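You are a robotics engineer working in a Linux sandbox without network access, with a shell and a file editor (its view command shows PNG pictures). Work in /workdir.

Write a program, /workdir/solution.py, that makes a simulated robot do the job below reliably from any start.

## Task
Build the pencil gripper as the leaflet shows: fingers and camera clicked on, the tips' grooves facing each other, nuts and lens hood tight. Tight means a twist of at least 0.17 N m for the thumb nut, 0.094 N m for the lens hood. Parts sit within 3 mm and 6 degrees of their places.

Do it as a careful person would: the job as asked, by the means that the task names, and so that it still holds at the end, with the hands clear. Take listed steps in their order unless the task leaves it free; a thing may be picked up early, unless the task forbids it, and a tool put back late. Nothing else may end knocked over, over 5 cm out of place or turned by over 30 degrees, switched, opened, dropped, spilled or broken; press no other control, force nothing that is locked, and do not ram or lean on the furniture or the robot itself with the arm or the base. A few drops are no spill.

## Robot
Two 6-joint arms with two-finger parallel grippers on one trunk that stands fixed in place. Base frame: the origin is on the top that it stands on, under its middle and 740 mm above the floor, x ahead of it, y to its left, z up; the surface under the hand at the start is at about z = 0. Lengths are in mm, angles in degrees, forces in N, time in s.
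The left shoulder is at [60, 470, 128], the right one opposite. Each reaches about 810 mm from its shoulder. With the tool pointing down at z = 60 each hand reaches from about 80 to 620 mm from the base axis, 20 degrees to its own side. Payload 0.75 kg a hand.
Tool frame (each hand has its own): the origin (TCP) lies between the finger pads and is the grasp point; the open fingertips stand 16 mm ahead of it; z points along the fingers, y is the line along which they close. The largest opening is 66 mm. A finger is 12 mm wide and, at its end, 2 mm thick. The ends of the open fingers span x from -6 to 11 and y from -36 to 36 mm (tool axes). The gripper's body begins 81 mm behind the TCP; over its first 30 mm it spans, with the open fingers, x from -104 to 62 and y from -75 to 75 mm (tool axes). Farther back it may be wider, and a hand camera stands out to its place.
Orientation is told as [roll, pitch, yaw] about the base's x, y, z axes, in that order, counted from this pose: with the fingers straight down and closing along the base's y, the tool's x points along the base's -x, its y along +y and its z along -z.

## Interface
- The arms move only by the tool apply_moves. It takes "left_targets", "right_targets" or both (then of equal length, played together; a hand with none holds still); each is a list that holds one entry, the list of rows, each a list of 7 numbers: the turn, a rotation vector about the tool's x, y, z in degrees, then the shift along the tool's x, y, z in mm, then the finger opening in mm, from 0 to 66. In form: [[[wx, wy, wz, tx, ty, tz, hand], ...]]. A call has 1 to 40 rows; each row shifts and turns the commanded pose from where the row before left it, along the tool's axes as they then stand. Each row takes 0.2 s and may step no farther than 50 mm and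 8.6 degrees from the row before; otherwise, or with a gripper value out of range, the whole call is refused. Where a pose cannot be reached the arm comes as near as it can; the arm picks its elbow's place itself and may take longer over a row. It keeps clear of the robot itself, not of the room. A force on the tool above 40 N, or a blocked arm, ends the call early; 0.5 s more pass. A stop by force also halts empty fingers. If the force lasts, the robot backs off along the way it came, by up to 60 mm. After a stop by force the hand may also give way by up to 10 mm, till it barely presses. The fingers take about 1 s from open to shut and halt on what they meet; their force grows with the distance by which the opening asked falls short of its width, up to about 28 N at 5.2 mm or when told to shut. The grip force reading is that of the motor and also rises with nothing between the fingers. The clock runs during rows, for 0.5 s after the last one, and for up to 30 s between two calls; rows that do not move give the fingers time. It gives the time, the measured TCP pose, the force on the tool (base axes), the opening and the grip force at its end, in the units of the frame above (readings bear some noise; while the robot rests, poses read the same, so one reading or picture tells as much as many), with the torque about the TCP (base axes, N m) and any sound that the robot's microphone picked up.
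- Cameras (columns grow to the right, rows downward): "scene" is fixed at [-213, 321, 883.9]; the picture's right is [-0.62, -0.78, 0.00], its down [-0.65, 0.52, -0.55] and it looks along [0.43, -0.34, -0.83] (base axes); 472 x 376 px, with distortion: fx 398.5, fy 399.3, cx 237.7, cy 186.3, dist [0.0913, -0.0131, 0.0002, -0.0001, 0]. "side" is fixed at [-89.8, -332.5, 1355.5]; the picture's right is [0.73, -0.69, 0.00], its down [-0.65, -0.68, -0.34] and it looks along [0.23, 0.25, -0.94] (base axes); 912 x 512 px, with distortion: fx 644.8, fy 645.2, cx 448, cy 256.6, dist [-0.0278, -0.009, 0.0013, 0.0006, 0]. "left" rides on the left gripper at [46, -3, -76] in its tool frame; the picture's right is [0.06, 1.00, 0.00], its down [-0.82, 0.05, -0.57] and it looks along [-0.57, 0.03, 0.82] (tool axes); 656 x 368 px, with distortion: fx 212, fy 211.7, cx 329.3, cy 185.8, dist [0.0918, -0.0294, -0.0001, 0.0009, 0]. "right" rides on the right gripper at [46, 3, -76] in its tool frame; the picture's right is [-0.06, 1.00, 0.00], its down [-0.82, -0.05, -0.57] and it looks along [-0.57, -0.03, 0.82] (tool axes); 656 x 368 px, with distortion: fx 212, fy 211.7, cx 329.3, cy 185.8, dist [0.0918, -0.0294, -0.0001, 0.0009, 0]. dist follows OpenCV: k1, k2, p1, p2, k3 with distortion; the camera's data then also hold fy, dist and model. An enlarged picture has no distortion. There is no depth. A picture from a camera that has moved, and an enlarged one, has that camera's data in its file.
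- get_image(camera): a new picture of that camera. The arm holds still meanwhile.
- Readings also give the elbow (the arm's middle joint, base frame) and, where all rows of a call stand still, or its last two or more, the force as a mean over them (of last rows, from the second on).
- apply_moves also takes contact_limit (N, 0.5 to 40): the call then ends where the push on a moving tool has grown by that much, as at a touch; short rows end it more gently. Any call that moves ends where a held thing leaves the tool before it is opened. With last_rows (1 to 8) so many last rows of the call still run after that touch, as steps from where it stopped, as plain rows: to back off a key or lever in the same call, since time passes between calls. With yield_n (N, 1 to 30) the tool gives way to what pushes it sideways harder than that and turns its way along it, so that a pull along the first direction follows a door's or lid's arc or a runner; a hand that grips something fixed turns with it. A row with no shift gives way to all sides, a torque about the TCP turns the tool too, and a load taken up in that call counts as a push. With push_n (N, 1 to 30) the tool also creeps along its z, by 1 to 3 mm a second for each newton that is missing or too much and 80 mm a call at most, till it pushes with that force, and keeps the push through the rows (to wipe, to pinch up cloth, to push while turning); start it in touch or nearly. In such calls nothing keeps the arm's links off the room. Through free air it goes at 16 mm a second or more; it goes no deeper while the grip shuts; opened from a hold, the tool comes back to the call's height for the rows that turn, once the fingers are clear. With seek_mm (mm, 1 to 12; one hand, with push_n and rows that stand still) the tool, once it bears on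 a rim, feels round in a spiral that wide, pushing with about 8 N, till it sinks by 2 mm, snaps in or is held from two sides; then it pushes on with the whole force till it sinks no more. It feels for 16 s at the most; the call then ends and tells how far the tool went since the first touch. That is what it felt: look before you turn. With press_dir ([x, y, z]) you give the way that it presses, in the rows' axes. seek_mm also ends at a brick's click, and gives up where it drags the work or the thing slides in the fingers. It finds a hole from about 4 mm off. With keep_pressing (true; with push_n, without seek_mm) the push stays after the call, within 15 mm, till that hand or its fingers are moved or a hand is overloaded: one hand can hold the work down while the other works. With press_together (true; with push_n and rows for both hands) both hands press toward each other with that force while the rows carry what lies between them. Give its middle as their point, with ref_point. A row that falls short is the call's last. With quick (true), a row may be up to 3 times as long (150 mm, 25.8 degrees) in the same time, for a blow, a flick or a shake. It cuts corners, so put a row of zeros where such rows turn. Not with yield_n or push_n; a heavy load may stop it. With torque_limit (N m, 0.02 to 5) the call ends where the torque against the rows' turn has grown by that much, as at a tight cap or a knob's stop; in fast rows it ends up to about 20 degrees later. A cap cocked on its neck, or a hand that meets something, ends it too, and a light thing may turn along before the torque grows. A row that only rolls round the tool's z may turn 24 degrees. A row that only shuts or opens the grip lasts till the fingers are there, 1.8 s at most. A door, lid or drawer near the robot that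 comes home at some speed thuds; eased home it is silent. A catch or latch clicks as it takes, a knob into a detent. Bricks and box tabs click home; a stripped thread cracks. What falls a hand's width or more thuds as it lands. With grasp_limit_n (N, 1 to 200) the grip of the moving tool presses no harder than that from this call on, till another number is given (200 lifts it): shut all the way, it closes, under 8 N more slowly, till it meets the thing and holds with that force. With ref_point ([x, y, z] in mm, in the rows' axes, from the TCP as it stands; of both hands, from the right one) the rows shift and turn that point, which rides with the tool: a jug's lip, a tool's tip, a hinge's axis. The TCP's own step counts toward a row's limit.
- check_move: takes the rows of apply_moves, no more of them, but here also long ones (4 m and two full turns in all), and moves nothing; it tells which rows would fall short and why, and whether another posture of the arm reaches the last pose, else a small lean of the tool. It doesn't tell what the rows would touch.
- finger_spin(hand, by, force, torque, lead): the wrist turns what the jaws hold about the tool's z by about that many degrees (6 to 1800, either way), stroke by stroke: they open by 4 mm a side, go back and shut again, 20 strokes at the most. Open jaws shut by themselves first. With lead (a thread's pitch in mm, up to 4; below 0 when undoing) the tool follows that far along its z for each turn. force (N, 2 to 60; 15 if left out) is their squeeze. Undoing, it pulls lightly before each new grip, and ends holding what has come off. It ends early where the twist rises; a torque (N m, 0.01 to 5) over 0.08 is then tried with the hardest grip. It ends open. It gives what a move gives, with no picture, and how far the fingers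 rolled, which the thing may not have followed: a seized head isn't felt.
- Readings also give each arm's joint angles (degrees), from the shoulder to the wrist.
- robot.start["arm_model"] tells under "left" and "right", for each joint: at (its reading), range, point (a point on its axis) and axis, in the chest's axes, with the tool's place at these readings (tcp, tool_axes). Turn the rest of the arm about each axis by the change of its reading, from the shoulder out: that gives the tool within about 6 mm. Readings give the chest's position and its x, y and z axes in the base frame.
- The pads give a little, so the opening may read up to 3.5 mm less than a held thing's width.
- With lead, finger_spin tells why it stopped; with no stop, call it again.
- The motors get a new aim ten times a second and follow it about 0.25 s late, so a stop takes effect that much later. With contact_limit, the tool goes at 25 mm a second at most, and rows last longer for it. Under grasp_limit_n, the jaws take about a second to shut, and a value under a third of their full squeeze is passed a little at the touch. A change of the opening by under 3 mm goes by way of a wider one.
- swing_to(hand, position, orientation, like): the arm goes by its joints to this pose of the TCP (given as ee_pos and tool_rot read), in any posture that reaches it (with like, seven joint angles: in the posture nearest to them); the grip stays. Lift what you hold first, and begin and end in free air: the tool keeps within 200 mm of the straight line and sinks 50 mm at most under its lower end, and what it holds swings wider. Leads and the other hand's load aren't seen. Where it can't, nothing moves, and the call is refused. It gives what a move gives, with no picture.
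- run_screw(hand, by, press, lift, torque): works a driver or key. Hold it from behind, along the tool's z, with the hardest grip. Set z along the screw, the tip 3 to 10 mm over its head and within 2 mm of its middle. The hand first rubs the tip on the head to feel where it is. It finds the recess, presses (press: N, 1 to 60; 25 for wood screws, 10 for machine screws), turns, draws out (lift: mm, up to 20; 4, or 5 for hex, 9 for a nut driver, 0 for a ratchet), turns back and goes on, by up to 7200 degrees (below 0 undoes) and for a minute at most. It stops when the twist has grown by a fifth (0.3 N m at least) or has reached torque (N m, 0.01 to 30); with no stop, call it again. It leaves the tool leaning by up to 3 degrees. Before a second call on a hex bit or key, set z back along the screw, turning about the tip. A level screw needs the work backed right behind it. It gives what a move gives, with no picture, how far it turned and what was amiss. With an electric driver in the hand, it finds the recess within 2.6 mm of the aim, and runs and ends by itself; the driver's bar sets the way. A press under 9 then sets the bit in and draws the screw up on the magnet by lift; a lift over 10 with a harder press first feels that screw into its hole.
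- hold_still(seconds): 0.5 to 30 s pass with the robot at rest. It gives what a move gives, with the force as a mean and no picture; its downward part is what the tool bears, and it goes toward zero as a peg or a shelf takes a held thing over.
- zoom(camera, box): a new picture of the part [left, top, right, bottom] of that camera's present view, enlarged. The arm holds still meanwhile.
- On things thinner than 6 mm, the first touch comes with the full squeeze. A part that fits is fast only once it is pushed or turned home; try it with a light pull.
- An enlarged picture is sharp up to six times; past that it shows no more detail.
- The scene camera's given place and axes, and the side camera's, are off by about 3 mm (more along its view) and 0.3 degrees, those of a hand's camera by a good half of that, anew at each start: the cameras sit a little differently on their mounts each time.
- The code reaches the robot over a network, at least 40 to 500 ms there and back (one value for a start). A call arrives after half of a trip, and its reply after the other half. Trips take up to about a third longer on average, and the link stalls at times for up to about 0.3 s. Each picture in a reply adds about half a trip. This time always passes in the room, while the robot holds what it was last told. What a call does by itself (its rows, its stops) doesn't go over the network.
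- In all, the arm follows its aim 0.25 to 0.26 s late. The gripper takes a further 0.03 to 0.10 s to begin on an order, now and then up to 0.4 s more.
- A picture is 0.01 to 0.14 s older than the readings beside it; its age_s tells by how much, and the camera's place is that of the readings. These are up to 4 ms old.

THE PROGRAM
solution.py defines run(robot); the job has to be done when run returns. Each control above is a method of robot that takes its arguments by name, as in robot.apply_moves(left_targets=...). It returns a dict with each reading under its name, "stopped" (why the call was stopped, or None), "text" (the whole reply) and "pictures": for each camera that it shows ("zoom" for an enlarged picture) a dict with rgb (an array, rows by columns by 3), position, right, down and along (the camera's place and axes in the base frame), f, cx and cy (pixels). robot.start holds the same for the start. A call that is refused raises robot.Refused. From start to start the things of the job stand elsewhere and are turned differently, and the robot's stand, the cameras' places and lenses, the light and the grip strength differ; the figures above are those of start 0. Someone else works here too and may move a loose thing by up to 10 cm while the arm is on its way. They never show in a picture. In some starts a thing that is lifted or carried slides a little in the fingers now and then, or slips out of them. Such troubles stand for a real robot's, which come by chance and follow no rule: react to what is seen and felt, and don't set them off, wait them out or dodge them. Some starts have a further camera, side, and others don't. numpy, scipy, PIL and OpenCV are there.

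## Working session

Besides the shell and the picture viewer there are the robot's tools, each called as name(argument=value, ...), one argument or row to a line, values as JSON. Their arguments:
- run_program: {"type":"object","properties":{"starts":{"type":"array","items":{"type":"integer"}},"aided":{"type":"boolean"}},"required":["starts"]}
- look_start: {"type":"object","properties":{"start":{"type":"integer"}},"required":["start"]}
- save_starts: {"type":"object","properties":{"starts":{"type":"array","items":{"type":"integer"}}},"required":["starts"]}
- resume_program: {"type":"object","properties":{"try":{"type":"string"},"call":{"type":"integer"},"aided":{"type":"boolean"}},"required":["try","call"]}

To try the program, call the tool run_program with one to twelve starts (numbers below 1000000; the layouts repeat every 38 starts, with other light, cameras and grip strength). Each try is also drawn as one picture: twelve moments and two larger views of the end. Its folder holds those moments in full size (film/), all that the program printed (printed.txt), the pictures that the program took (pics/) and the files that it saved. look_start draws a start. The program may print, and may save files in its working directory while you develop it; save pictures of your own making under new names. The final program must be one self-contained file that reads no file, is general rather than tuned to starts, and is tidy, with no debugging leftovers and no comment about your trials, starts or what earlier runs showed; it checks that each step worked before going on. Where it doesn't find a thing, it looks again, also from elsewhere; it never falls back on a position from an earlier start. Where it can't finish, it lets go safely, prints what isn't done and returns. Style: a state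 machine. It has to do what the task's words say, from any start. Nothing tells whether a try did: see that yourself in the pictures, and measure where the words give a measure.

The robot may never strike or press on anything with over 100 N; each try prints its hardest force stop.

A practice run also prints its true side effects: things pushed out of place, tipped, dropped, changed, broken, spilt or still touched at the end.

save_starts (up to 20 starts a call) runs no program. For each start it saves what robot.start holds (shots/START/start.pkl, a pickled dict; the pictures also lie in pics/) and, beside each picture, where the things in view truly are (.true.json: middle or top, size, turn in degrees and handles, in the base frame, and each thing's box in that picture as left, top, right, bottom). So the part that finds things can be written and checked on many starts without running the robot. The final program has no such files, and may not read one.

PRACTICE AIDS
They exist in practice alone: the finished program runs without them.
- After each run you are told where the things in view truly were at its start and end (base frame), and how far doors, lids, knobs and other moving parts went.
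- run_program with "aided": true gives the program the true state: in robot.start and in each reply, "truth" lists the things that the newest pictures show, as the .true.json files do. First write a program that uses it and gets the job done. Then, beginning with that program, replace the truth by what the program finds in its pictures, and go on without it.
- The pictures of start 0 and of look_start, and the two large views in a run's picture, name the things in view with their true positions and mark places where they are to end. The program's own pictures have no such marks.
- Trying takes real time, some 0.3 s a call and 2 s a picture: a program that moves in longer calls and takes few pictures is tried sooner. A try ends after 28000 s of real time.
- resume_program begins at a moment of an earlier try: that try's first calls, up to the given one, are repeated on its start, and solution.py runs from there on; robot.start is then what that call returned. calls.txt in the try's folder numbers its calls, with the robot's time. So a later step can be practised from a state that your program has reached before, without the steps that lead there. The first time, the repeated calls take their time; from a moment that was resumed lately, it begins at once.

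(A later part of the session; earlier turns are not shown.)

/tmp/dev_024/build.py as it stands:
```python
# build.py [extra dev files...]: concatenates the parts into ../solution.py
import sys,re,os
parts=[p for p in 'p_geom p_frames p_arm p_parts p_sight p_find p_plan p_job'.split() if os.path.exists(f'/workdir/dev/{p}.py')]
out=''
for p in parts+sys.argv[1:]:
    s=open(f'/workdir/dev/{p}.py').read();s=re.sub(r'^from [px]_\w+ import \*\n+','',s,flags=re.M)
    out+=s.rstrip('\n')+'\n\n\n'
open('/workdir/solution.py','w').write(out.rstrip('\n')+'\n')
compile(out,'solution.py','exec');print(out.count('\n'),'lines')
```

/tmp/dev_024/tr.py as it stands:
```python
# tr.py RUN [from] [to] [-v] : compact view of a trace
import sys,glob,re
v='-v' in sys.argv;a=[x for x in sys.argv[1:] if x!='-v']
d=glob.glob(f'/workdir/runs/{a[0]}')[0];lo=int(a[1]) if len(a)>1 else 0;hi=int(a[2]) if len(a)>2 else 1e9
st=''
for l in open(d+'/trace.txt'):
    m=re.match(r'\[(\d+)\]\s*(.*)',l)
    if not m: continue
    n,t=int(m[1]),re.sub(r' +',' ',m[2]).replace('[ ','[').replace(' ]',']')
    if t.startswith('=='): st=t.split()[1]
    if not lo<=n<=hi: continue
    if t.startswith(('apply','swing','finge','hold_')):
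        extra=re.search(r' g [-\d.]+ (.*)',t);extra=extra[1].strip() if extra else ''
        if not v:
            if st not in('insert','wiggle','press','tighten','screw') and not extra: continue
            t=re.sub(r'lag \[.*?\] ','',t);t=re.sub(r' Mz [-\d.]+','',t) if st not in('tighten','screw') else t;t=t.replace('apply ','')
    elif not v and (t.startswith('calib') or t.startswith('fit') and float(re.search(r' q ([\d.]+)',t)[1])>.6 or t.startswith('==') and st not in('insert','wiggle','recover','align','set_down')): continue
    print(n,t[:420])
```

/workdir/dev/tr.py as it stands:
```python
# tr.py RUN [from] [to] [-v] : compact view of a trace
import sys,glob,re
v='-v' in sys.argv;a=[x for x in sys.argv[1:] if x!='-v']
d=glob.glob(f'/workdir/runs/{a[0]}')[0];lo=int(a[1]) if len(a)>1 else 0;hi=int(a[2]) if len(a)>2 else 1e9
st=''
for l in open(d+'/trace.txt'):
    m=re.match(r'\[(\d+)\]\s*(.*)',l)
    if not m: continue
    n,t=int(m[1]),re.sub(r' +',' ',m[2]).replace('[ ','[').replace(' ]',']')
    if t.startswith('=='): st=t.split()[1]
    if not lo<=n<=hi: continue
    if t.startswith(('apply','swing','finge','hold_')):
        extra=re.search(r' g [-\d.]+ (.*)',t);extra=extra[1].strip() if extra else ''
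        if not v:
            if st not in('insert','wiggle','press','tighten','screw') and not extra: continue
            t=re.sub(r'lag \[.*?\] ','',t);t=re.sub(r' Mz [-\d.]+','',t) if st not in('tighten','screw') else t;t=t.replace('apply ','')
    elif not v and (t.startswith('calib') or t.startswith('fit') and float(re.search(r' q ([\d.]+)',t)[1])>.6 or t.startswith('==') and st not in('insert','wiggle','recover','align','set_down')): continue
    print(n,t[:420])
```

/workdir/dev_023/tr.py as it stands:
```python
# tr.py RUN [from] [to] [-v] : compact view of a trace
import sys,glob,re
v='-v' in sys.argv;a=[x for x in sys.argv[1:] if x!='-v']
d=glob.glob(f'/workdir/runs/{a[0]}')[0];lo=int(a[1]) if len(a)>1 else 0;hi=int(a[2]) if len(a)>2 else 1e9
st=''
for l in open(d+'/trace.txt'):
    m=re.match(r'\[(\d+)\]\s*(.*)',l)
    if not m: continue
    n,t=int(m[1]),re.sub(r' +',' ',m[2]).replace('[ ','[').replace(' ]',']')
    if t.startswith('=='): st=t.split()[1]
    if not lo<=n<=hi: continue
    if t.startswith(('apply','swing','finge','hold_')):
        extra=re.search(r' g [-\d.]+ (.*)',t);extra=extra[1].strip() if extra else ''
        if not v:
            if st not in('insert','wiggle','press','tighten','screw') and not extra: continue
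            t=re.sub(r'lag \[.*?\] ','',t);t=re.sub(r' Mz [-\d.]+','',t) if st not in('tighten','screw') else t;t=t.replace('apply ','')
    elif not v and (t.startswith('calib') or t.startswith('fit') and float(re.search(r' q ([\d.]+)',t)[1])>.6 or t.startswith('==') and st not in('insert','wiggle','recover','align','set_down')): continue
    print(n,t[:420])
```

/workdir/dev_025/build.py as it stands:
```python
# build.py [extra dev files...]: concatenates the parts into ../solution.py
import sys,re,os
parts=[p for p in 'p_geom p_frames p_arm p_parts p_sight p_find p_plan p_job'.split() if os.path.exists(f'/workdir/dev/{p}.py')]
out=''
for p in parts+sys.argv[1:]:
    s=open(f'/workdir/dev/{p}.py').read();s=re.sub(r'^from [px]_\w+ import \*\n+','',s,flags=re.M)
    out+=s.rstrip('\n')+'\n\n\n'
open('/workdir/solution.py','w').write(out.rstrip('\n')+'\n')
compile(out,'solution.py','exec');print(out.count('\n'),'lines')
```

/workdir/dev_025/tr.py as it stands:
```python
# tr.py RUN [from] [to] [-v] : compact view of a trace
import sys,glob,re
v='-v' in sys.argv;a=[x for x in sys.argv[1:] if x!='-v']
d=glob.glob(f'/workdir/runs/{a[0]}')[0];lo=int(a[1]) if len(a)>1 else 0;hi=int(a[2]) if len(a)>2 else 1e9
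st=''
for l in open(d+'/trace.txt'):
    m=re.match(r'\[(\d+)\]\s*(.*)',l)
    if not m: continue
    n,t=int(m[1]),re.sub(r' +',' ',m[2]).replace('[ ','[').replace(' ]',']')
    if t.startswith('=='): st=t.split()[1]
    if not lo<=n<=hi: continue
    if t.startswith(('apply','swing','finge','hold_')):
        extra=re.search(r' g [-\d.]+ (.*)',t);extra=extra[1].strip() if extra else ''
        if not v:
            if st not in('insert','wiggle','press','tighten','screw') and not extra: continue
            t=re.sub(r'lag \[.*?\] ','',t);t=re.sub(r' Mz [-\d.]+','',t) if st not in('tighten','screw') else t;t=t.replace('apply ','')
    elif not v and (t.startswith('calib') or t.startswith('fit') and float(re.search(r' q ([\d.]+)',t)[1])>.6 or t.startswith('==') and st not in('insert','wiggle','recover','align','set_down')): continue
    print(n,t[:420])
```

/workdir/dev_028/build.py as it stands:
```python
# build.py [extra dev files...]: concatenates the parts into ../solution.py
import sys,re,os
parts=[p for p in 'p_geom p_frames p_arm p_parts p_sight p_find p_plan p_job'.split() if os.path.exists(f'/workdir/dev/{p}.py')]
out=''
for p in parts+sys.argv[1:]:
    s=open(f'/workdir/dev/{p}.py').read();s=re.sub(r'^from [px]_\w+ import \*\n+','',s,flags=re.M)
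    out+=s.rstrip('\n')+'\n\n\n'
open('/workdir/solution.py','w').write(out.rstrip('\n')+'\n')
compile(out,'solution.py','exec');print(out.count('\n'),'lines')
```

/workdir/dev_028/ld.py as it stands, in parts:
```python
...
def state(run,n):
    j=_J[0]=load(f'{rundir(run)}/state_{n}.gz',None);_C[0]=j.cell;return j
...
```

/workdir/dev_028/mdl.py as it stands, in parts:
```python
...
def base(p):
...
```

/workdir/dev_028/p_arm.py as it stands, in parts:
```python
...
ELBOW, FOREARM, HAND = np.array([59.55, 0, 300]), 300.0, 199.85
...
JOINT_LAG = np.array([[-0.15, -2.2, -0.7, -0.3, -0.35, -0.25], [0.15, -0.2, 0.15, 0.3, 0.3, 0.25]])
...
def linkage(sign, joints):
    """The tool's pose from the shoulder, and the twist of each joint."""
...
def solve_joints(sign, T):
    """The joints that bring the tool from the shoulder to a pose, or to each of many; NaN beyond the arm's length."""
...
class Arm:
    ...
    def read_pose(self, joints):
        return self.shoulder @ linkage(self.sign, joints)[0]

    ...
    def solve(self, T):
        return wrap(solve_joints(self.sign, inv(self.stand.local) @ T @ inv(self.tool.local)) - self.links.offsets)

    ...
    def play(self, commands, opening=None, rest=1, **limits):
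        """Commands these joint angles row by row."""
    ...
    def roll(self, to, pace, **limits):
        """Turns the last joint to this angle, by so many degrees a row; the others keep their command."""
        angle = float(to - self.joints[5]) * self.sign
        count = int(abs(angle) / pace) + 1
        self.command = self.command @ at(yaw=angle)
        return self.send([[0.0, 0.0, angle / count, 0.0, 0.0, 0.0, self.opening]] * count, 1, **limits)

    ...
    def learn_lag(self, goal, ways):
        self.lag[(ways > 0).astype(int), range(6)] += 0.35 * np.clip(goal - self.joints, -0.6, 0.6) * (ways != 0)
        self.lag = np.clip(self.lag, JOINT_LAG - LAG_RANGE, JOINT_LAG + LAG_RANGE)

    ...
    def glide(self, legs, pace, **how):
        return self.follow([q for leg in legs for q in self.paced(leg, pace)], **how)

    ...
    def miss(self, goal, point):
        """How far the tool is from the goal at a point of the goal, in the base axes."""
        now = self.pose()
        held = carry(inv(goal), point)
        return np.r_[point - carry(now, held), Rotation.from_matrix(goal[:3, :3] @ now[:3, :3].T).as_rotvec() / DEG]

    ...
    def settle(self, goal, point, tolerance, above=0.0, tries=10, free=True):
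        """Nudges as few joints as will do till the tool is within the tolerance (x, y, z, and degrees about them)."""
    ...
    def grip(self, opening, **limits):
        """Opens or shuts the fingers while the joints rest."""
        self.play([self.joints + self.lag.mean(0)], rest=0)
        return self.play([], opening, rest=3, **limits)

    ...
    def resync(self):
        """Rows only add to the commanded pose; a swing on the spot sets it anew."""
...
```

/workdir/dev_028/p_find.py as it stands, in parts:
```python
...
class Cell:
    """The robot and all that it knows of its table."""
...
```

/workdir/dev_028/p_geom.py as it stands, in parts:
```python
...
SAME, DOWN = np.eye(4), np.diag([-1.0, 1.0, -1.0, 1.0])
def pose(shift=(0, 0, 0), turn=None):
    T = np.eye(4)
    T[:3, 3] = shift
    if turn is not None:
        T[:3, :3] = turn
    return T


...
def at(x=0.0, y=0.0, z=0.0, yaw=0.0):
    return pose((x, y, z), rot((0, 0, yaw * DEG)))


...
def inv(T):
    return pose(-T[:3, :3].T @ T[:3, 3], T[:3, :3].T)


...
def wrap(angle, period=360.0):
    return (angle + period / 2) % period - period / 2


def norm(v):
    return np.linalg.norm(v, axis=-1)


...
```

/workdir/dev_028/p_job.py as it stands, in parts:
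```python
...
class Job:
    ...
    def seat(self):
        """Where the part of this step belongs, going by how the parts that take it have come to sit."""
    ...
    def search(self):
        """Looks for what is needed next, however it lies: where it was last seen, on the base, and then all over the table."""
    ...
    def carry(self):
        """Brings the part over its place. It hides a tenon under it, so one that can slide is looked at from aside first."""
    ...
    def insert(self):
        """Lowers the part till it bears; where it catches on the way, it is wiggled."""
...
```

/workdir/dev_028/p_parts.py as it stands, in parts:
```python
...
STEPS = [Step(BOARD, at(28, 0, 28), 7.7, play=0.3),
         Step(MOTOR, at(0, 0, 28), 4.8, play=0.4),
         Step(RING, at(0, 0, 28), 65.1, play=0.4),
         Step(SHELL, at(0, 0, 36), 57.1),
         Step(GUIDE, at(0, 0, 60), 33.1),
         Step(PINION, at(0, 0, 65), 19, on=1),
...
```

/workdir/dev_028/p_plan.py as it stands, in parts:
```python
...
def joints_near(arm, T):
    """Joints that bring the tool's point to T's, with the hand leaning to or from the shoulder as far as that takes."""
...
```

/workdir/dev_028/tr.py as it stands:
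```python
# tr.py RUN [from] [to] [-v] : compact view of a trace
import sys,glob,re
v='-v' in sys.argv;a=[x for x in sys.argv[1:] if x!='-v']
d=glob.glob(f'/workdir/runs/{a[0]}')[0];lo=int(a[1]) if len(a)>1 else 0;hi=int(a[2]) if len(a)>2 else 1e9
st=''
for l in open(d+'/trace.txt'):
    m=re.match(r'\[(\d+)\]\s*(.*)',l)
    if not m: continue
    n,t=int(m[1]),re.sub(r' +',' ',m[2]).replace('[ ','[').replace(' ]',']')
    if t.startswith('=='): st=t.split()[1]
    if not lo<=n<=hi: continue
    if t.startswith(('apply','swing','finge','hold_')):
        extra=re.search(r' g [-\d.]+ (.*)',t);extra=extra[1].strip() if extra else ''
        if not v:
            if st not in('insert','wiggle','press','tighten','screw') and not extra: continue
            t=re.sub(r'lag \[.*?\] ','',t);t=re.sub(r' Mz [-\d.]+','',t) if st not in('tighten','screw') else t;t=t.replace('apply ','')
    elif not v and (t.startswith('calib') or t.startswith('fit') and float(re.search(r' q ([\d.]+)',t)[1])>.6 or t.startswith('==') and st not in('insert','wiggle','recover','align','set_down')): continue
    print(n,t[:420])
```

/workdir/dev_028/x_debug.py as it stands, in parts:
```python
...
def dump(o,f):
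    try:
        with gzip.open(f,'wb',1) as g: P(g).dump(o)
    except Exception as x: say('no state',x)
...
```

```bash
cd /workdir/dev; cat > /tmp/ts.py <<'E'
import glob,re,numpy as np
for d in sorted(glob.glob('/workdir/runs/028_*/')):
    L=open(d+'trace.txt').read().split('\n')
    def parse(l):
        m=re.search(r'(apply|swing) . (\d+) \[(.*?)\] lag \[(.*?)\]',l)
        return m and (np.array(m[3].split(),float),np.array(m[4].split(),float))
    for i,l in enumerate(L):
        if 'torque_limit' in l and 'stopped in row' in l:
            seq=[p for p in map(parse,L[i:i+9]) if p]
            # next rise after release
            j=next((k for k in range(i,len(L)) if '== verify' in L[k]),None)
            ps=[p for p in map(parse,L[j-3:j]) if p]
            print(d[-9:-1],l.split()[0],'lag@stop %.2f'%seq[0][1][1],'z',[round(p[0][2],1) for p in seq[:7]],'q2lag',[round(p[1][1],1) for p in seq[1:7]],'| rise %.1f lag %.2f'%(ps[-1][0][2]-ps[-2][0][2],ps[-1][1][1]))
E
python /tmp/ts.py | sed 's/np.float64//g; s/[()]//g'
```

```text
_start17 [535] lag@stop -1.19 z [110.7, 110.8, 110.9, 110.9, 110.9, 110.9, 110.9] q2lag [0.0, -0.0, -0.0, -0.0, -0.0, -0.0] | rise 56.2 lag -1.54
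_start17 [615] lag@stop -1.61 z [109.5, 109.5, 108.9, 109.0, 109.1, 109.1, 109.1] q2lag [-0.0, 0.0, 0.0, 0.0, 0.0, 0.0] | rise 60.0 lag -0.84
_start17 [1041] lag@stop -1.23 z [113.6, 113.5, 113.6, 113.5, 113.6, 113.7, 113.6] q2lag [-0.0, -0.0, -0.0, -0.0, 0.0, -0.0] | rise 56.5 lag -1.53
_start25 [584] lag@stop -1.19 z [110.3, 110.5, 110.3, 110.2, 110.2, 110.3, 110.2] q2lag [-0.0, -0.0, 0.0, 0.0, 0.0, -0.0] | rise 54.4 lag -1.10
_start25 [688] lag@stop -1.13 z [111.7, 111.6, 111.7, 111.7, 111.8, 111.7, 111.8] q2lag [0.0, 0.0, 0.0, -0.0, -0.0, -0.0] | rise 53.6 lag -1.52
_start25 [1103] lag@stop -1.24 z [113.0, 112.8, 112.8, 112.7, 112.8, 112.9, 112.9] q2lag [0.0, 0.0, 0.0, 0.0, -0.0, -0.0] | rise 56.0 lag -1.46
_start29 [498] lag@stop -1.42 z [107.4, 107.4, 107.4, 119.6, 117.8, 116.3, 115.8] q2lag [-0.0, 0.0, -1.4, 0.6, 0.7, 0.8] | rise 53.4 lag -1.32
_start29 [600] lag@stop -1.31 z [109.9, 109.8, 109.7, 109.6, 109.7, 109.6, 109.7] q2lag [-0.0, -0.0, -0.0, -0.0, -0.0, -0.0] | rise 56.0 lag -1.18
_start29 [969] lag@stop -1.31 z [111.8, 111.7, 111.7, 111.8, 111.8, 111.8, 111.8] q2lag [0.0, 0.0, 0.0, 0.0, 0.0, 0.0] | rise 55.0 lag -1.22
_start30 [569] lag@stop -1.43 z [111.3, 111.3, 111.4, 111.4, 111.4, 111.4, 111.4] q2lag [0.0, 0.0, 0.0, 0.0, 0.0, 0.0] | rise 55.7 lag 0.96
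_start30 [703] lag@stop -1.39 z [111.0, 111.1, 111.1, 111.1, 111.0, 111.0, 111.0] q2lag [-0.0, -0.0, -0.0, 0.0, 0.0, 0.0] | rise 56.8 lag -1.31
_start30 [1065] lag@stop -1.35 z [114.1, 113.4, 113.7, 113.6, 113.6, 113.7, 113.6] q2lag [-0.0, -0.0, 0.0, 0.0, 0.0, 0.0] | rise 53.2 lag 0.81
_start31 [557] lag@stop -1.31 z [110.7, 110.4, 109.9, 110.0, 110.0, 109.9, 109.9] q2lag [0.0, 0.0, 0.0, -0.0, -0.0, -0.0] | rise 55.4 lag -1.38
_start31 [644] lag@stop -1.17 z [109.2, 109.1, 109.2, 109.2, 109.2, 109.1, 109.1] q2lag [-0.0, 0.0, 0.0, 0.0, -0.0, -0.0] | rise 54.2 lag -1.15
_start31 [973] lag@stop -1.18 z [114.0, 114.1, 114.1, 114.1, 114.0, 114.0, 114.0] q2lag [0.0, 0.0, 0.0, 0.0, 0.0, 0.0] | rise 54.2 lag -1.49
_start32 [630] lag@stop -1.44 z [112.0, 111.9, 112.0, 112.0, 112.0, 112.0, 112.0] q2lag [-0.0, 0.0, 0.0, 0.0, -0.0, -0.0] | rise 58.0 lag -1.13
_start32 [734] lag@stop -1.45 z [110.5, 110.5, 110.4, 110.2, 110.2, 110.2, 110.2] q2lag [-0.0, 0.0, 0.0, 0.0, 0.0, 0.0] | rise 57.1 lag -1.50
_start32 [1483] lag@stop -1.45 z [112.1, 112.2, 114.5, 114.4, 114.3, 114.2, 114.2] q2lag [-0.0, -0.0, 0.0, 0.1, 0.1, 0.1] | rise 58.7 lag -0.72
_start33 [495] lag@stop -1.34 z [110.2, 110.3, 110.3, 110.2, 110.2, 110.3, 110.2] q2lag [-0.0, -0.0, -0.0, -0.0, -0.0, 0.0] | rise 56.2 lag -1.21
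_start33 [619] lag@stop -1.28 z [110.7, 110.7, 110.7, 110.6, 110.6, 110.6, 110.6] q2lag [0.0, 0.0, 0.0, 0.0, 0.0, 0.0] | rise 56.5 lag -1.16
_start33 [1058] lag@stop -1.31 z [113.5, 113.5, 113.3, 113.6, 113.7, 113.7, 113.5] q2lag [-0.0, -0.0, -0.0, -0.0, -0.0, -0.0] | rise 55.6 lag -1.34
_start34 [511] lag@stop -1.41 z [109.5, 109.4, 109.4, 109.4, 109.4, 109.4, 109.4] q2lag [-0.0, 0.0, 0.0, 0.0, 0.0, 0.0] | rise 58.0 lag -1.55
_start34 [594] lag@stop -1.40 z [110.0, 109.8, 109.8, 109.8, 109.8, 109.8, 109.9] q2lag [0.0, 0.0, 0.0, 0.0, 0.0, 0.0] | rise 56.6 lag -1.00
_start34 [1847] lag@stop -1.32 z [114.9, 114.1, 114.4, 115.1, 115.3, 116.5, 117.4] q2lag [0.0, 0.0, -0.2, -1.3, -1.2, -1.0] | rise 54.8 lag 0.54
_start35 [558] lag@stop -1.22 z [109.8, 110.0, 110.0, 110.4, 110.7, 111.3, 111.6] q2lag [-0.0, 0.0, -1.3, -1.2, -1.2, -1.2] | rise 55.3 lag -1.72
_start35 [661] lag@stop -1.57 z [109.4, 109.5, 108.3, 108.4, 108.4, 108.1, 108.1] q2lag [0.0, 0.0, 0.0, 0.1, 0.0, 0.0] | rise 57.5 lag 0.66
_start35 [1100] lag@stop -1.31 z [113.1, 113.1, 113.2, 113.8, 115.3, 115.8, 116.4] q2lag [0.0, -0.0, -1.3, -1.3, -1.2, -1.2] | rise 55.4 lag -1.56
_start36 [472] lag@stop -1.30 z [109.7, 109.7, 108.5, 108.6, 108.6, 108.6, 108.6] q2lag [-0.0, -0.0, -0.0, -0.0, -0.0, -0.0] | rise 56.1 lag -1.48
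_start36 [631] lag@stop -1.35 z [110.7, 110.8, 110.6, 111.5, 112.0, 112.4, 112.6] q2lag [0.0, -0.0, -1.2, -1.3, -1.2, -1.2] | rise 55.3 lag -1.50
_start36 [976] lag@stop -1.10 z [113.7, 113.6, 113.6, 113.6, 113.6, 113.7, 113.7] q2lag [0.0, -0.0, 0.0, 0.0, 0.1, 0.0] | rise 54.1 lag -1.32
_start37 [546] lag@stop -1.44 z [108.7, 108.7, 108.7, 108.7, 108.7, 108.7, 108.7] q2lag [0.0, -0.0, -0.0, -0.0, -0.0, -0.0] | rise 58.2 lag -1.54
_start37 [633] lag@stop -1.32 z [109.4, 109.4, 109.5, 109.5, 109.5, 109.5, 109.5] q2lag [0.0, 0.0, 0.0, 0.0, -0.0, -0.0] | rise 54.2 lag -1.29
_start37 [990] lag@stop -1.23 z [113.8, 113.8, 113.8, 113.7, 113.8, 113.8, 113.8] q2lag [-0.0, -0.0, -0.0, 0.0, 0.0, 0.0] | rise 55.4 lag -1.47
```

```bash
cd /workdir/dev; cat ../runs/02[3-8]_*/trace.txt | grep -o 'heard: [a-z ,]*' | sort | uniq -c | sort -rn | head; grep -n 'missed\|== start_thread 18\|== run_down 18\|== align 18\|== tighten 18' ../runs/028_start32/trace.txt
```

```text
     76 heard: snap
      4 heard: pop
      1 heard: thud, thud
      1 heard: thud stopped in row 
      1 heard: pop stopped in row 
1974:[1291] == align 18 cpu 268
2001:[1307] == start_thread 18 cpu 269
2010:[1314] == run_down 18 cpu 269
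2021:[1324] == recover 18 cpu 270 the fingers missed the lens hood
2036:[1333] == run_down 18 cpu 270
2187:[1483] == tighten 18 cpu 271
```

```bash
cd /workdir/dev; python tr.py 028_start32 1288 1350 -v | grep -v 'fit \|calib' | cut -c1-150
```

```text
1288 == carry 18 cpu 267
1289 apply r 23 [367.9 0.6 130.9] lag [0.11 -1.75 -2.33 -0.06 1.02 -0.1] F [8.3 13.3 2.5] h 111.8 Mz 0.03 w 20.6 g 33.1 
1290 swing r 0 [368.2 0.6 129.6] lag [0.03 -1.44 -0.48 0.04 0.17 -0.05] F [-2.7 -4.5 -2.5] h 110.5 Mz 0.01 w 20.6 g 32.4 
1291 == align 18 cpu 268
1292 apply r 2 [369. 0. 124.2] lag [-0.01 -2.41 -0.99 0.06 0.5 0.05] F [6.6 11.6 1.8] h 102.9 Mz 0.01 w 20.6 g 33.1 
1293 apply r 3 [368.7 1.1 125.6] lag [0.05 -1.43 0.03 -0.06 -0.46 -0.01] F [-6. -9.2 -3.1] h 104.4 Mz -0.02 w 20.6 g 33.3 
1294 apply r 3 [369.8 3. 131.2] lag [-0. -1.47 0.91 -0.19 -0.63 0.] F [-6. -9.7 -2.4] h 109.9 Mz -0.01 w 20.6 g 33.2 
1295 apply r 3 [369.1 1.3 120.1] lag [0.02 -0.69 -0.26 -0.2 -0.08 -0.02] F [-5.5 -8.8 -1.7] h 98.8 Mz 0.02 w 20.6 g 32.6 
1296 apply r 3 [369.3 1.8 121.9] lag [-0.01 -3.17 -0.06 -0.02 -0.26 -0.01] F [-0.9 -1.4 -4.1] h 100.6 Mz 0.02 w 20.6 g 33.5 
1297 apply r 3 [370.2 1.4 125.7] lag [0.01 -3.18 0.35 0.06 -0.4 -0.01] F [-1. -1.9 -4.4] h 104.5 Mz 0.03 w 20.6 g 32.9 
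1298 apply r 3 [369. 1.5 121.9] lag [0.04 -1.48 -1.38 -0.08 0.68 -0.01] F [8.2 14.1 3.3] h 100.7 Mz -0.05 w 20.6 g 33.0 
1299 apply r 3 [369.1 1.9 127.2] lag [-0. -3.32 0.66 -0.17 -0.71 -0.03] F [3.4 5.1 -1.6] h 106.0 Mz -0.03 w 20.6 g 33.0 
1301 apply r 3 [368. 1.8 124.3] lag [-0.02 -0.01 -1.01 -0.05 0.18 0.01] F [1.9 2.8 2.8] h 103.8 Mz -0.04 w 20.6 g 32.9 
1302 apply r 3 [370. 1.9 129.3] lag [-0. -1.67 0.65 0.01 -0.91 -0.03] F [-1.8 -3.6 -1.4] h 108.7 Mz 0.01 w 20.6 g 33.6 
1303 apply r 3 [369.4 2.2 128.2] lag [-0.04 -2.46 -0.63 0.06 0.05 -0.02] F [10. 16.5 2.8] h 107.6 Mz -0.01 w 20.6 g 32.8 
1304 apply r 3 [368.9 1.4 126.6] lag [-0.02 0.14 -0.76 -0.09 0.35 -0.02] F [1.4 2.2 2.9] h 106.0 Mz 0.0 w 20.6 g 32.9 
1306 apply r 3 [368.6 0.7 115.3] lag [-0. 0.54 -1.88 -0.02 0.85 0.01] F [-2. -2.7 1.3] h 95.0 Mz -0.02 w 20.6 g 32.9 
1306 == insert 18 cpu 269
1306 part vs seat [-0.88 -0.59 2.55 -0.74 0.41 0.52] in hand [0.04 0.01 -0.77 0.15 0.15 -0.39]
1306 == press 18 cpu 269
1306 part vs seat [-0.88 -0.59 2.55 -0.74 0.41 0.52] in hand [0.04 0.01 -0.77 0.15 0.15 -0.39]
1307 apply r 5 [369.9 0.5 115.5] lag [-0.01 -2.12 -0.71 0.04 -0.13 0.36] F [2.9 5.1 -0.9] h 95.2 Mz 0.03 w 20.6 g 33.4 
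1307 == start_thread 18 cpu 269
1307 part vs seat [0.52 -0.75 2.75 0.36 -0.39 0.22] in hand [0.04 0.01 -0.77 0.15 0.15 -0.39]
1308 apply r 1 [369.7 0.1 115.5] lag [-0.01 -1.47 -0.48 0.01 -0.15 -0.08] F [-6.4 -11.1 -6.3] h 95.2 Mz 0.0 w 20.6 g 32.6 
1309 apply r 3 [369.9 0.1 115.9] lag [0.01 -1.44 -0.45 -0.04 -0.14 -0.07] F [-6.5 -10. -5.2] h 95.6 Mz -0.01 w 20.6 g 33.2 
1310 apply r 6 [369.8 0.1 117.9] lag [0. -1.48 0.01 -0.02 -0.53 0.45] F [-2.8 -6.2 -0.9] h 97.6 Mz 0.06 w 20.6 g 33.8 {'torque_limit': 0.08}
1311 apply r 1 [369.7 -0.1 118.3] lag [-0.02 -1.49 -0.35 -0.01 -0.19 -0.01] F [-8.5 -13.1 -7.] h 98.1 Mz 0.13 w 20.6 g 33.3 
1312 apply r 3 [369.7 -0.1 118.6] lag [-0.01 -1.46 -0.35 -0.01 -0.21 -0.01] F [-7. -11.5 -5.6] h 98.3 Mz 0.06 w 20.6 g 32.8 
1313 apply r 1 [369.7 -0.1 118.7] lag [-0.01 -1.49 -0.41 -0.01 -0.07 -0.01] F [-5.1 -7.4 -4.] h 98.5 Mz 0.02 w 20.6 g 32.8 
1314 apply r 3 [369.8 0.2 120.8] lag [-0.02 -1.45 -0.09 -0.01 -0.27 -0.] F [-5.7 -9. -3.7] h 100.5 Mz 0.01 w 29.7 g 0.0 
1314 == run_down 18 cpu 269
1315 apply r 3 [369.8 0.1 120.6] lag [-0.02 -1.46 -0.1 -0.01 -0.27 -0.] F [4.5 7.7 2.6] Mz -0.03 w 29.7 g 0.1 
1316 apply r 4 [370. 0.2 121.3] lag [-0.02 -1.46 0.03 0.07 -0.33 -0.09] F [2.3 3.7 1.7] Mz -0.04 w 29.7 g 0.1 
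1317 apply r 3 [371.6 2.7 109.9] lag [0.09 -1.21 1.1 0.05 -0.79 0.01] F [-10.3 -16.4 -3.9] Mz 0.02 w 29.7 g 0.1 
1318 apply r 3 [371.2 0.1 116.6] lag [0.15 -3.29 1.02 0.17 -0.93 0.26] F [-3.2 -4.2 -4.6] Mz -0.02 w 29.7 g 0.1 
1319 apply r 3 [373. 2.7 113.4] lag [0.3 -1.05 1.08 0.01 -0.77 0.2] F [-5.5 -8.9 -0.8] Mz -0.03 w 29.7 g 0.0 
1320 apply r 3 [370.9 3.3 126.1] lag [0.14 -2.48 3.4 0.1 -2.12 0.15] F [-6.8 -11.9 -2.9] Mz -0.03 w 29.7 g 0.0 
1321 apply r 3 [371.6 4. 125.1] lag [0.05 -2.38 3.26 0.01 -2.14 0.11] F [-8.9 -14.6 -3.6] Mz 0.01 w 29.7 g 0.2 
1322 apply r 1 [371.9 4.8 125.1] lag [-0. -1.71 -0.45 0.04 -0.02 0.] F [-0.8 -0.5 -1.3] Mz 0.0 w 29.7 g 0.1 
1323 apply r 3 [372. 4.9 125.4] lag [-0. -1.68 -0.46 0.01 0.03 0.] F [-0.5 -1.5 -0.9] Mz -0.02 w 29.7 g 0.0 
1324 apply r 3 [372.7 5.9 132.7] lag [0. -2.19 1.97 0.02 -1.22 -0.01] F [1.2 1.6 1.7] Mz -0.03 w 0.0 g 25.5 
1324 == recover 18 cpu 270 the fingers missed the lens hood
1324 == back_off 18 cpu 270
1325 apply r 1 [373.3 7.5 137.5] lag [-0.01 -1.97 0.99 0.01 -0.68 -0.] F [2.7 4.4 3.] Mz -0.05 w 0.0 g 25.8 
1326 apply r 3 [373.3 7.5 137.6] lag [-0.01 -2.01 1.09 0.01 -0.75 0.07] F [0.1 -0.1 0.3] Mz -0.02 w 26.9 g 0.1 
1327 apply r 9 [374.2 8.7 183.1] lag [0.04 -1.49 1.33 -0.02 -0.9 0.19] F [-7.2 -14.3 -5.] Mz 0.03 w 26.9 g 0.1 
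1327 == verify 18 cpu 270
1328 apply r 3 [374.4 8.9 183.6] lag [0.04 -1.55 1.54 0. -0.96 0.16] F [-7.9 -13.7 -5.2] Mz 0.07 w 66.1 g 0.1 
1329 swing r 0 [374.5 9.6 182.4] lag [0.02 -1.67 -0.76 -0.07 0.16 -0.07] F [5.4 9.6 3.6] Mz -0.03 w 66.1 g 0.1 
1330 proof 0.75
1330 == return_to_thread 18 cpu 270
1331 apply r 9 [371.2 2.1 158.5] lag [0.07 -1.56 1.69 0.11 -0.98 0.13] F [-5.6 -10.1 -2.9] Mz 0.0 w 30.1 g 0.0 
1332 swing r 0 [371.5 2. 155.5] lag [0.01 -2. -0.55 0.13 -0.11 -0.02] F [6. 9.8 2.1] Mz 0.03 w 30.1 g 0.0 
1333 apply r 13 [369. 1.8 115.] lag [0.1 -2.46 -0.48 0.04 0.07 -0.14] F [10.4 19.5 2.6] Mz -0.04 w 30.1 g 0.0 
1333 == run_down 18 cpu 270
1334 apply r 3 [368.9 1.8 115.1] lag [0.09 -2.45 -0.48 0.04 0.06 -0.14] F [10.1 17.1 3.1] Mz -0.05 w 30.1 g 0.0 
1335 apply r 2 [368.7 1.5 114.] lag [0.1 -2.39 -0.8 0.05 0.22 -0.24] F [6.2 10.1 0.6] Mz -0.01 w 30.1 g 0.0 
1336 apply r 3 [368.9 1.3 114.5] lag [0.08 -2.35 -0.79 0.16 0.18 -0.11] F [3. 4.4 -0.5] Mz 0.02 w 19.9 g 33.2 
1337 apply r 7 [369.4 0.9 120.4] lag [0.13 -2.33 0.32 0.18 -0.75 0.32] F [-4.1 -7. -3.1] Mz 0.05 w 19.9 g 33.3 {'torque_limit': 0.08}
1338 apply r 3 [369.2 2.5 122.7] lag [0.04 -2.35 0.78 0.16 -0.77 0.3] F [0.4 -0.4 -1.2] Mz -0.06 w 29.7 g 0.1 
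1339 apply r 4 [368.5 2.9 119.1] lag [0.03 -2.24 -0.11 -0.02 -0.06 -0.26] F [9.5 15.5 2.5] Mz -0.05 w 29.7 g 0.1 
1340 apply r 3 [369.8 1.9 115.3] lag [0.02 -0.47 -0.25 -0.02 0.23 0.05] F [-2.5 -4.9 0.3] Mz 0.0 w 29.7 g 0.0 
1341 apply r 3 [369.8 1.7 114.6] lag [0.02 -0.42 -0.35 0.03 0.34 -0.02] F [2.2 3.6 3.4] Mz 0.01 w 29.7 g 0.1 
1342 apply r 1 [370. 1.7 117.] lag [0.02 -1.84 0.24 0.11 -0.52 0.] F [0.3 0.5 0.1] Mz -0.01 w 29.7 g 0.1 
1343 apply r 3 [370.4 1.6 117.] lag [0.02 -1.85 0.25 0.2 -0.5 0.] F [4. 6.5 1.8] Mz -0.01 w 29.7 g 0.1 
1344 apply r 3 [370.2 1.9 116.3] lag [0.09 -1.78 -0.03 -0.09 -0.22 -0.02] F [7.8 12.6 5.5] Mz -0.03 w 20.6 g 32.9 
1345 apply r 6 [370.9 0.7 116.6] lag [0.13 -1.72 -0.08 0.14 -0.36 0.2] F [0.9 -1.4 -0.1] Mz 0.01 w 20.3 g 32.9 {'torque_limit': 0.08}
1346 apply r 3 [370.2 1.5 117.] lag [0.11 -1.73 0.02 -0.1 -0.36 0.19] F [-4.3 -7.9 -3.5] Mz 0.0 w 29.4 g 0.0 
1347 apply r 4 [369.6 1.4 112.7] lag [0.02 -1.64 -0.98 0.02 0.36 -0.33] F [5.5 8.5 1.7] Mz -0.05 w 29.4 g 0.1 
1348 apply r 3 [369.9 1.3 112.9] lag [0.01 -1.62 -0.97 0.13 0.36 -0.1] F [3.7 6.1 0.1] Mz 0.0 w 20.6 g 32.7 
1349 apply r 6 [370.4 0.5 113.7] lag [0.1 -1.64 -0.77 0.11 0.07 0.42] F [-1. -2.8 -0.3] Mz 0.02 w 20.6 g 33.3 {'torque_limit': 0.08}
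1350 apply r 3 [370.4 0.6 114.] lag [0.1 -1.62 -0.75 0.1 0.08 0.12] F [0.7 1.1 -0.4] Mz -0.02 w 29.7 g 0.0 
```

```bash
cd /workdir/dev; python build.py x_debug >/dev/null; cat ld.py; cat x_ik.py; cat > /tmp/j.py <<'E'
exec(open('/workdir/dev/ld.py').read())
for run in ['028_start32','028_start34']:
    import glob
    fs=sorted(int(f.split('_')[-1][:-3]) for f in glob.glob(f'/workdir/runs/{run}/state_*.gz'))
    j=state(run,fs[-1])
    for a in j.cell.arms:
        T=j.base.pose()@STEPS[18].seat@at(z=20.5)
        T=at(*T[:3,3])@DOWN
        q=a.solve(T);print(run,a.side,q.round(1),'offs',a.links.offsets.round(2),'span',norm((linkage(a.sign,q)[0]@pose((0,0,-HAND)))[:3,3]).round(1))
E
cd /tmp; python /tmp/j.py
```

```text
# exec(open('ld.py').read()) with a dev build; j=state(run,call); j,eye,p=shot(run,call)
import os,sys,glob
os.environ['OMP_NUM_THREADS']=os.environ['OPENBLAS_NUM_THREADS']='1'
os.makedirs('/tmp/ld',exist_ok=True);os.chdir('/tmp/ld')
exec(compile(open('/workdir/solution.py').read(),'/workdir/solution.py','exec'))
def rundir(run): return glob.glob(f'/workdir/runs/{run}')[0]
def state(run,n):
    j=_J[0]=load(f'{rundir(run)}/state_{n}.gz',None);_C[0]=j.cell;return j
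def shot(run,n):
    j,eye,q,jpg,st=load(f'{rundir(run)}/pic_{n}.gz',None);_C[0]=j.cell;_J[0]=j;R=q.read
    p=Picture(dict(rgb=cv2.imdecode(jpg,1),f=q.f,cx=q.centre[0]+.5,cy=q.centre[1]+.5,position=R[:3,3],right=R[:3,0],down=R[:3,1],along=R[:3,2]));p.turn=q.turn
    return j,eye,p
def show(*ims,cols=2):
    h=max(i.shape[0] for i in ims);w=max(i.shape[1] for i in ims);ims=[np.pad(i,((0,h-i.shape[0]),(0,w-i.shape[1]),(0,0))) for i in ims];cols=min(cols,len(ims))
    while len(ims)%cols: ims.append(ims[0]*0)
    cv2.imwrite('/tmp/v.png',np.vstack([np.hstack(ims[i:i+cols]) for i in range(0,len(ims),cols)])[...,::-1])
from p_job import *
import pickle
def run(robot):
    cell=Cell(robot);arm=cell.arms[1];log=[]
    def note(tag,q):
        r=last[0];log.append((tag,None if q is None else q.copy(),arm.joints.copy(),r['right_contact_force'],r.get('right_mean force'),r['right_wrist_torque'],r['t'],r['text'],r['stopped']))
    last=[None];call=cell.link.call
    def c(name,**k): last[0]=call(name,**k);return last[0]
    cell.link.call=c
    def swing(q):
        arm.command=arm.read_pose(q);ang=Rotation.from_matrix((arm.command@DOWN)[:3,:3]).as_euler('xyz',degrees=True)
        c('swing_to',hand='right',position=arm.command[:3,3].tolist(),orientation=ang.tolist(),like=np.insert(q,2,0).tolist())
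    left=cell.arms[0];left.glide([[left.joints,joints_near(left,at(380,440,285)@DOWN)]],28)
    rng=np.random.default_rng(1)
    for span in (593,560):
        h=np.sqrt(span**2-242**2);q0=arm.solve(at(60+h*np.cos(1),-470+h*np.sin(1),170)@DOWN)
        arm.glide([[arm.joints,q0]],28)
        steps=[np.array([0,-.5,1,0,-.5,0])*s for s in (0,2,4,8,4,2,0,-2,-4,0)]+[np.array([0,a,b,0,c_,0]) for a,b,c_ in rng.uniform(-1,1,(14,3))*(2,2.5,1.5)]
        for mode in ('rows','swing'):
            swing(q0);note(f'{span} {mode} start',q0)
            for s in steps:
                q=q0+s+(0,-1.3,-.3,0,0,0)
                if mode=='rows': arm.play([q],rest=2)
                else: swing(q)
                note(f'{span} {mode} step',q)
                for _ in range(2):
                    arm.play([],rest=4);note(f'{span} {mode} rest',q)
    pickle.dump(log,open('ik.pkl','wb'))
028_start32 left [56.5 49.3 34.4 -0.2 97.5 58.6] offs [ 0.13 -0.14 -0.06  0.13 -1.06 -1.95] span 593.5
028_start32 right [59.1 49.6 34.2 -6.2 96.  54.1] offs [-2.1   0.21 -0.05  6.34  0.4   2.73] span 593.8
028_start34 left [ 54.9  50.3  32.2   2.8 100.3  53.7] offs [ 0.97  0.15  0.33 -2.46 -3.04  2.29] span 595.7
028_start34 right [54.8 48.3 35.9  4.1 96.7 55.2] offs [ 0.98  0.29 -0.28 -3.86 -0.91  0.67] span 591.9
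```

```bash
cd /workdir/dev; cat > x_ik2.py <<'E'
from p_job import *
import pickle
def run(robot):
    cell=Cell(robot);arm=cell.arms[1];log=[];tag=['']
    call=cell.link.call
    def c(name,**k):
        r=call(name,**k)
        if arm.side+'_joint angles' in r: log.append((tag[0],name,wrap(solve_joints(1,inv(arm.shoulder)@arm.command)),arm.joints.copy(),r['right_contact_force'],r.get('right_mean force'),r['right_wrist_torque'],r['t'],r['text'],r['stopped']))
        return r
    cell.link.call=c
    def swing(q):
        arm.command=arm.read_pose(q);ang=Rotation.from_matrix((arm.command@DOWN)[:3,:3]).as_euler('xyz',degrees=True)
        c('swing_to',hand='right',position=arm.command[:3,3].tolist(),orientation=ang.tolist(),like=np.insert(q,2,0).tolist())
    left=cell.arms[0];left.glide([[left.joints,joints_near(left,at(380,440,285)@DOWN)]],28)
    q0=np.array([59.1,49.6,34.2,-6.2,96.,54.1]);up=q0+(0,-8,0,0,8,0)
    arm.glide([[arm.joints,up]],28);arm.glide([[arm.joints,q0]],8)
    T0=arm.read_pose(q0);rows=arm.nudge
    def swung(steps,free=True):
        goal=arm.joints+steps
        lead=np.where(steps==0,arm.lag.mean(0),np.where(steps>0,arm.lag[1],arm.lag[0]))
        swing(goal+lead)
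        arm.learn_lag(goal,steps);return True
    for mode in ('rows','swing'):
        rng=np.random.default_rng(1);arm.lag=JOINT_LAG.copy()
        arm.nudge=rows if mode=='rows' else swung
        for k in range(14):
            tag[0]=f'{mode} {k} sync';arm.resync()
            goal=pose(rng.uniform(-2,2,3))@T0@at(yaw=arm.joints[5]-q0[5])
            tag[0]=f'{mode} {k} settle'
            try: n=arm.settle(goal,carry(goal,(0,0,12)),(.6,.6,2.0,1,1,10),tries=8)
            except Trouble as e: n=str(e)
            m=arm.miss(goal,carry(goal,(0,0,12)))
            tag[0]=f'{mode} {k} grip';arm.grip(30);arm.play([],10,rest=3)
            tag[0]=f'{mode} {k} roll';arm.roll(q0[5]+45,10);arm.play([],30,rest=3);arm.roll(q0[5],22)
            print(mode,k,n,m.round(1),arm.miss(goal,carry(goal,(0,0,12))).round(1))
    pickle.dump(log,open('ik.pkl','wb'))
E
python build.py x_ik2
```

```text
2499 lines
```

run_program(
  starts=[32],
)

```text
start 32: the program ran to its end; ended at 340 s after 273 calls; force stops 0; side effects: none; picture: runs/030_start32/film.png
truly, at the start (base frame, mm): gripper motor middle [466.0, 342.0, 28.0], turned 138.0 degrees; driver board middle [378.0, 276.0, 18.0], turned -101.0 degrees; light ring middle [193.0, 55.0, 4.0], turned -139.0 degrees; motor shell middle [349.0, 148.0, 12.0], turned 102.0 degrees; jaw guide middle [69.0, 143.0, 8.0], turned -80.0 degrees; pinion middle [248.0, -402.0, 5.0], turned 74.0 degrees; slotted cover middle [234.0, 308.0, 15.0], turned -57.0 degrees; ball bearing middle [432.0, 63.0, 5.0], turned 100.0 degrees; toothed jaw middle [253.0, -208.0, 17.0], turned -114.0 degrees; grooved tip middle [330.0, -119.0, 15.0], turned 153.0 degrees; toothed jaw middle [494.0, -20.0, 17.0], turned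 80.0 degrees; grooved tip middle [193.0, -220.0, 15.0], turned -148.0 degrees; camera post middle [364.0, -298.0, 25.0], turned -8.0 degrees; thumb nut middle [189.0, -329.0, 12.0], turned 100.0 degrees; gripper finger middle [382.0, -366.0, 26.0], turned 138.0 degrees; thumb nut middle [213.0, -37.0, 12.0], turned 173.0 degrees
truly, at the end (base frame, mm): gripper motor middle [466.0, 342.0, 28.0], turned 138.0 degrees; driver board middle [378.0, 276.0, 18.0], turned -101.0 degrees; light ring middle [193.0, 55.0, 4.0], turned -139.0 degrees; motor shell middle [349.0, 148.0, 12.0], turned 102.0 degrees; jaw guide middle [69.0, 143.0, 8.0], turned -80.0 degrees; pinion middle [248.0, -402.0, 5.0], turned 74.0 degrees; slotted cover middle [234.0, 308.0, 15.0], turned -57.0 degrees; ball bearing middle [432.0, 63.0, 5.0], turned 100.0 degrees; toothed jaw middle [253.0, -208.0, 17.0], turned -114.0 degrees; grooved tip middle [330.0, -119.0, 15.0], turned 153.0 degrees; toothed jaw middle [494.0, -20.0, 17.0], turned 80.0 degrees; grooved tip middle [193.0, -220.0, 15.0], turned -148.0 degrees; camera post middle [364.0, -298.0, 25.0], turned -8.0 degrees; thumb nut middle [189.0, -329.0, 12.0], turned 100.0 degrees; gripper finger middle [382.0, -366.0, 26.0], turned 138.0 degrees; thumb nut middle [213.0, -37.0, 12.0], turned 173.0 degrees
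rows 0 7 [-0.6  0.7  0.9 -0.4 -0.3 -1.2] [-0.6  1.2  1.4 -0.5 -0.2  0.6]
rows 1 2 [ 0.3  0.6  0.2 -0.2  0.1 -0.6] [ 0.2  1.  -0.3 -0.2  0.1  0.2]
rows 2 3 [-0.2 -0.   1.7 -0.4 -0.  -1.9] [-0.5  0.5  0.4 -0.5  0.1  0.1]
rows 3 6 [ 0.2  0.4  2.3 -0.4  0.3 -4.5] [-0.7 -0.1 -0.  -1.1  0.5 -0.4]
rows 4 0 [ 0.5  0.  -1.3 -1.   0.5 -0.4] [ 0.4 -0.6 -2.4 -1.3  0.6 -0.4]
rows 5 4 [ 0.1 -0.7  0.8  0.7 -0.1  0.4] [-0.  -0.2  1.2  0.9 -0.   0. ]
rows 6 1 [-0.3 -0.  -1.   0.6 -0.1  0.8] [-0.9 -0.9 -5.1  0.2 -0.   0.2]
rows 7 1 [ 0.3  0.1  0.5  0.2 -0.4  0.8] [ 0.2 -0.4 -2.7  0.1 -0.3  0.1]
rows 8 1 [-0.1 -0.4 -0.5 -0.1  0.4  0. ] [0.1 0.2 3.1 0.  0.4 0.4]
rows 9 2 [-0.  -0.4 -1.3  0.  -0.1  1.4] [-0.2 -0.7 -4.5  0.  -0.1 -0.1]
rows 10 3 [-0.6 -0.3 -0.5  0.5  0.1  2.3] [-0.1  0.6  1.6  0.9 -0.2  0.2]
rows 11 1 [ 0.2  0.5 -0.1  0.3 -0.1  0.5] [-0.5  0.7 -0.3  0.2  0.   0.7]
rows 12 5 [-0.5  0.3 -1.2  0.4  0.2  1.9] [-0.5  0.9  0.4  0.8  0.1 -0.2]
rows 13 5 [ 0.6  0.6  1.2 -0.6 -0.  -3.2] [ 0.5  1.1  0.6 -0.7  0.2 -0.1]
swing 0 2 [-0.4 -0.3  2.2 -0.4  0.3 -2. ] [ 0.2 -0.   2.8 -0.4  0.3 -0.7]
swing 1 5 [ 0.1  0.5  2.3  0.   0.1 -2.3] [ 0.1  0.5  0.2 -0.4  0.3  0.3]
swing 2 1 [ 0.2 -0.6 -0.  -0.7  0.1 -0.6] [ 0.4 -0.3  2.2 -0.6  0.1 -0. ]
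swing 3 1 [ 0.   0.2  1.5 -0.4 -0.1 -1.2] [-0.   0.1 -0.6 -0.6  0.1  0.1]
swing 4 3 [-0.4  0.5  1.1 -0.2  0.2 -2.7] [-0.1 -0.1 -2.  -0.7  0.4 -0.6]
swing 5 1 [ 0.1 -0.4 -0.   0.   0.4 -0.4] [-0.3 -0.8 -0.6 -0.1  0.4  0.2]
swing 6 2 [ 0.2  0.1 -1.1 -0.2  0.1 -0.8] [-0.3  0.1 -0.4 -0.3  0.2  0. ]
swing 7 2 [ 0.1 -0.1 -0.5 -0.5  0.1 -1.8] [ 0.4  0.8  1.8 -0.4  0.1 -0.4]
swing 8 7 [ 0.3 -0.1  0.4 -0.2  0.5 -4.4] [-0.1 -0.7 -1.4 -0.9  0.8  0.1]
swing 9 2 [ 0.4 -0.1  2.1  0.  -0.2 -0. ] [ 0.2 -0.9  2.7 -0.2 -0.1  0.1]
swing 10 2 [-0.2  0.2 -0.3  0.2  0.2 -0.4] [-0.1  0.3 -0.   0.1  0.2 -0.3]
swing 11 1 [-0.1  0.5 -1.5 -0.3  0.4 -1.3] [-1.  -1.  -5.6 -1.   0.9  0.1]
swing 12 4 [ 0.5  0.1 -0.5 -0.2 -0.7  0.9] [ 0.1 -0.8 -1.6 -0.3 -0.6 -0.1]
swing 13 0 [ 0.  -0.4  0.  -0.4 -0.6  0. ] [-0.5 -0.5  0.9 -0.4 -0.4  0.1]
```

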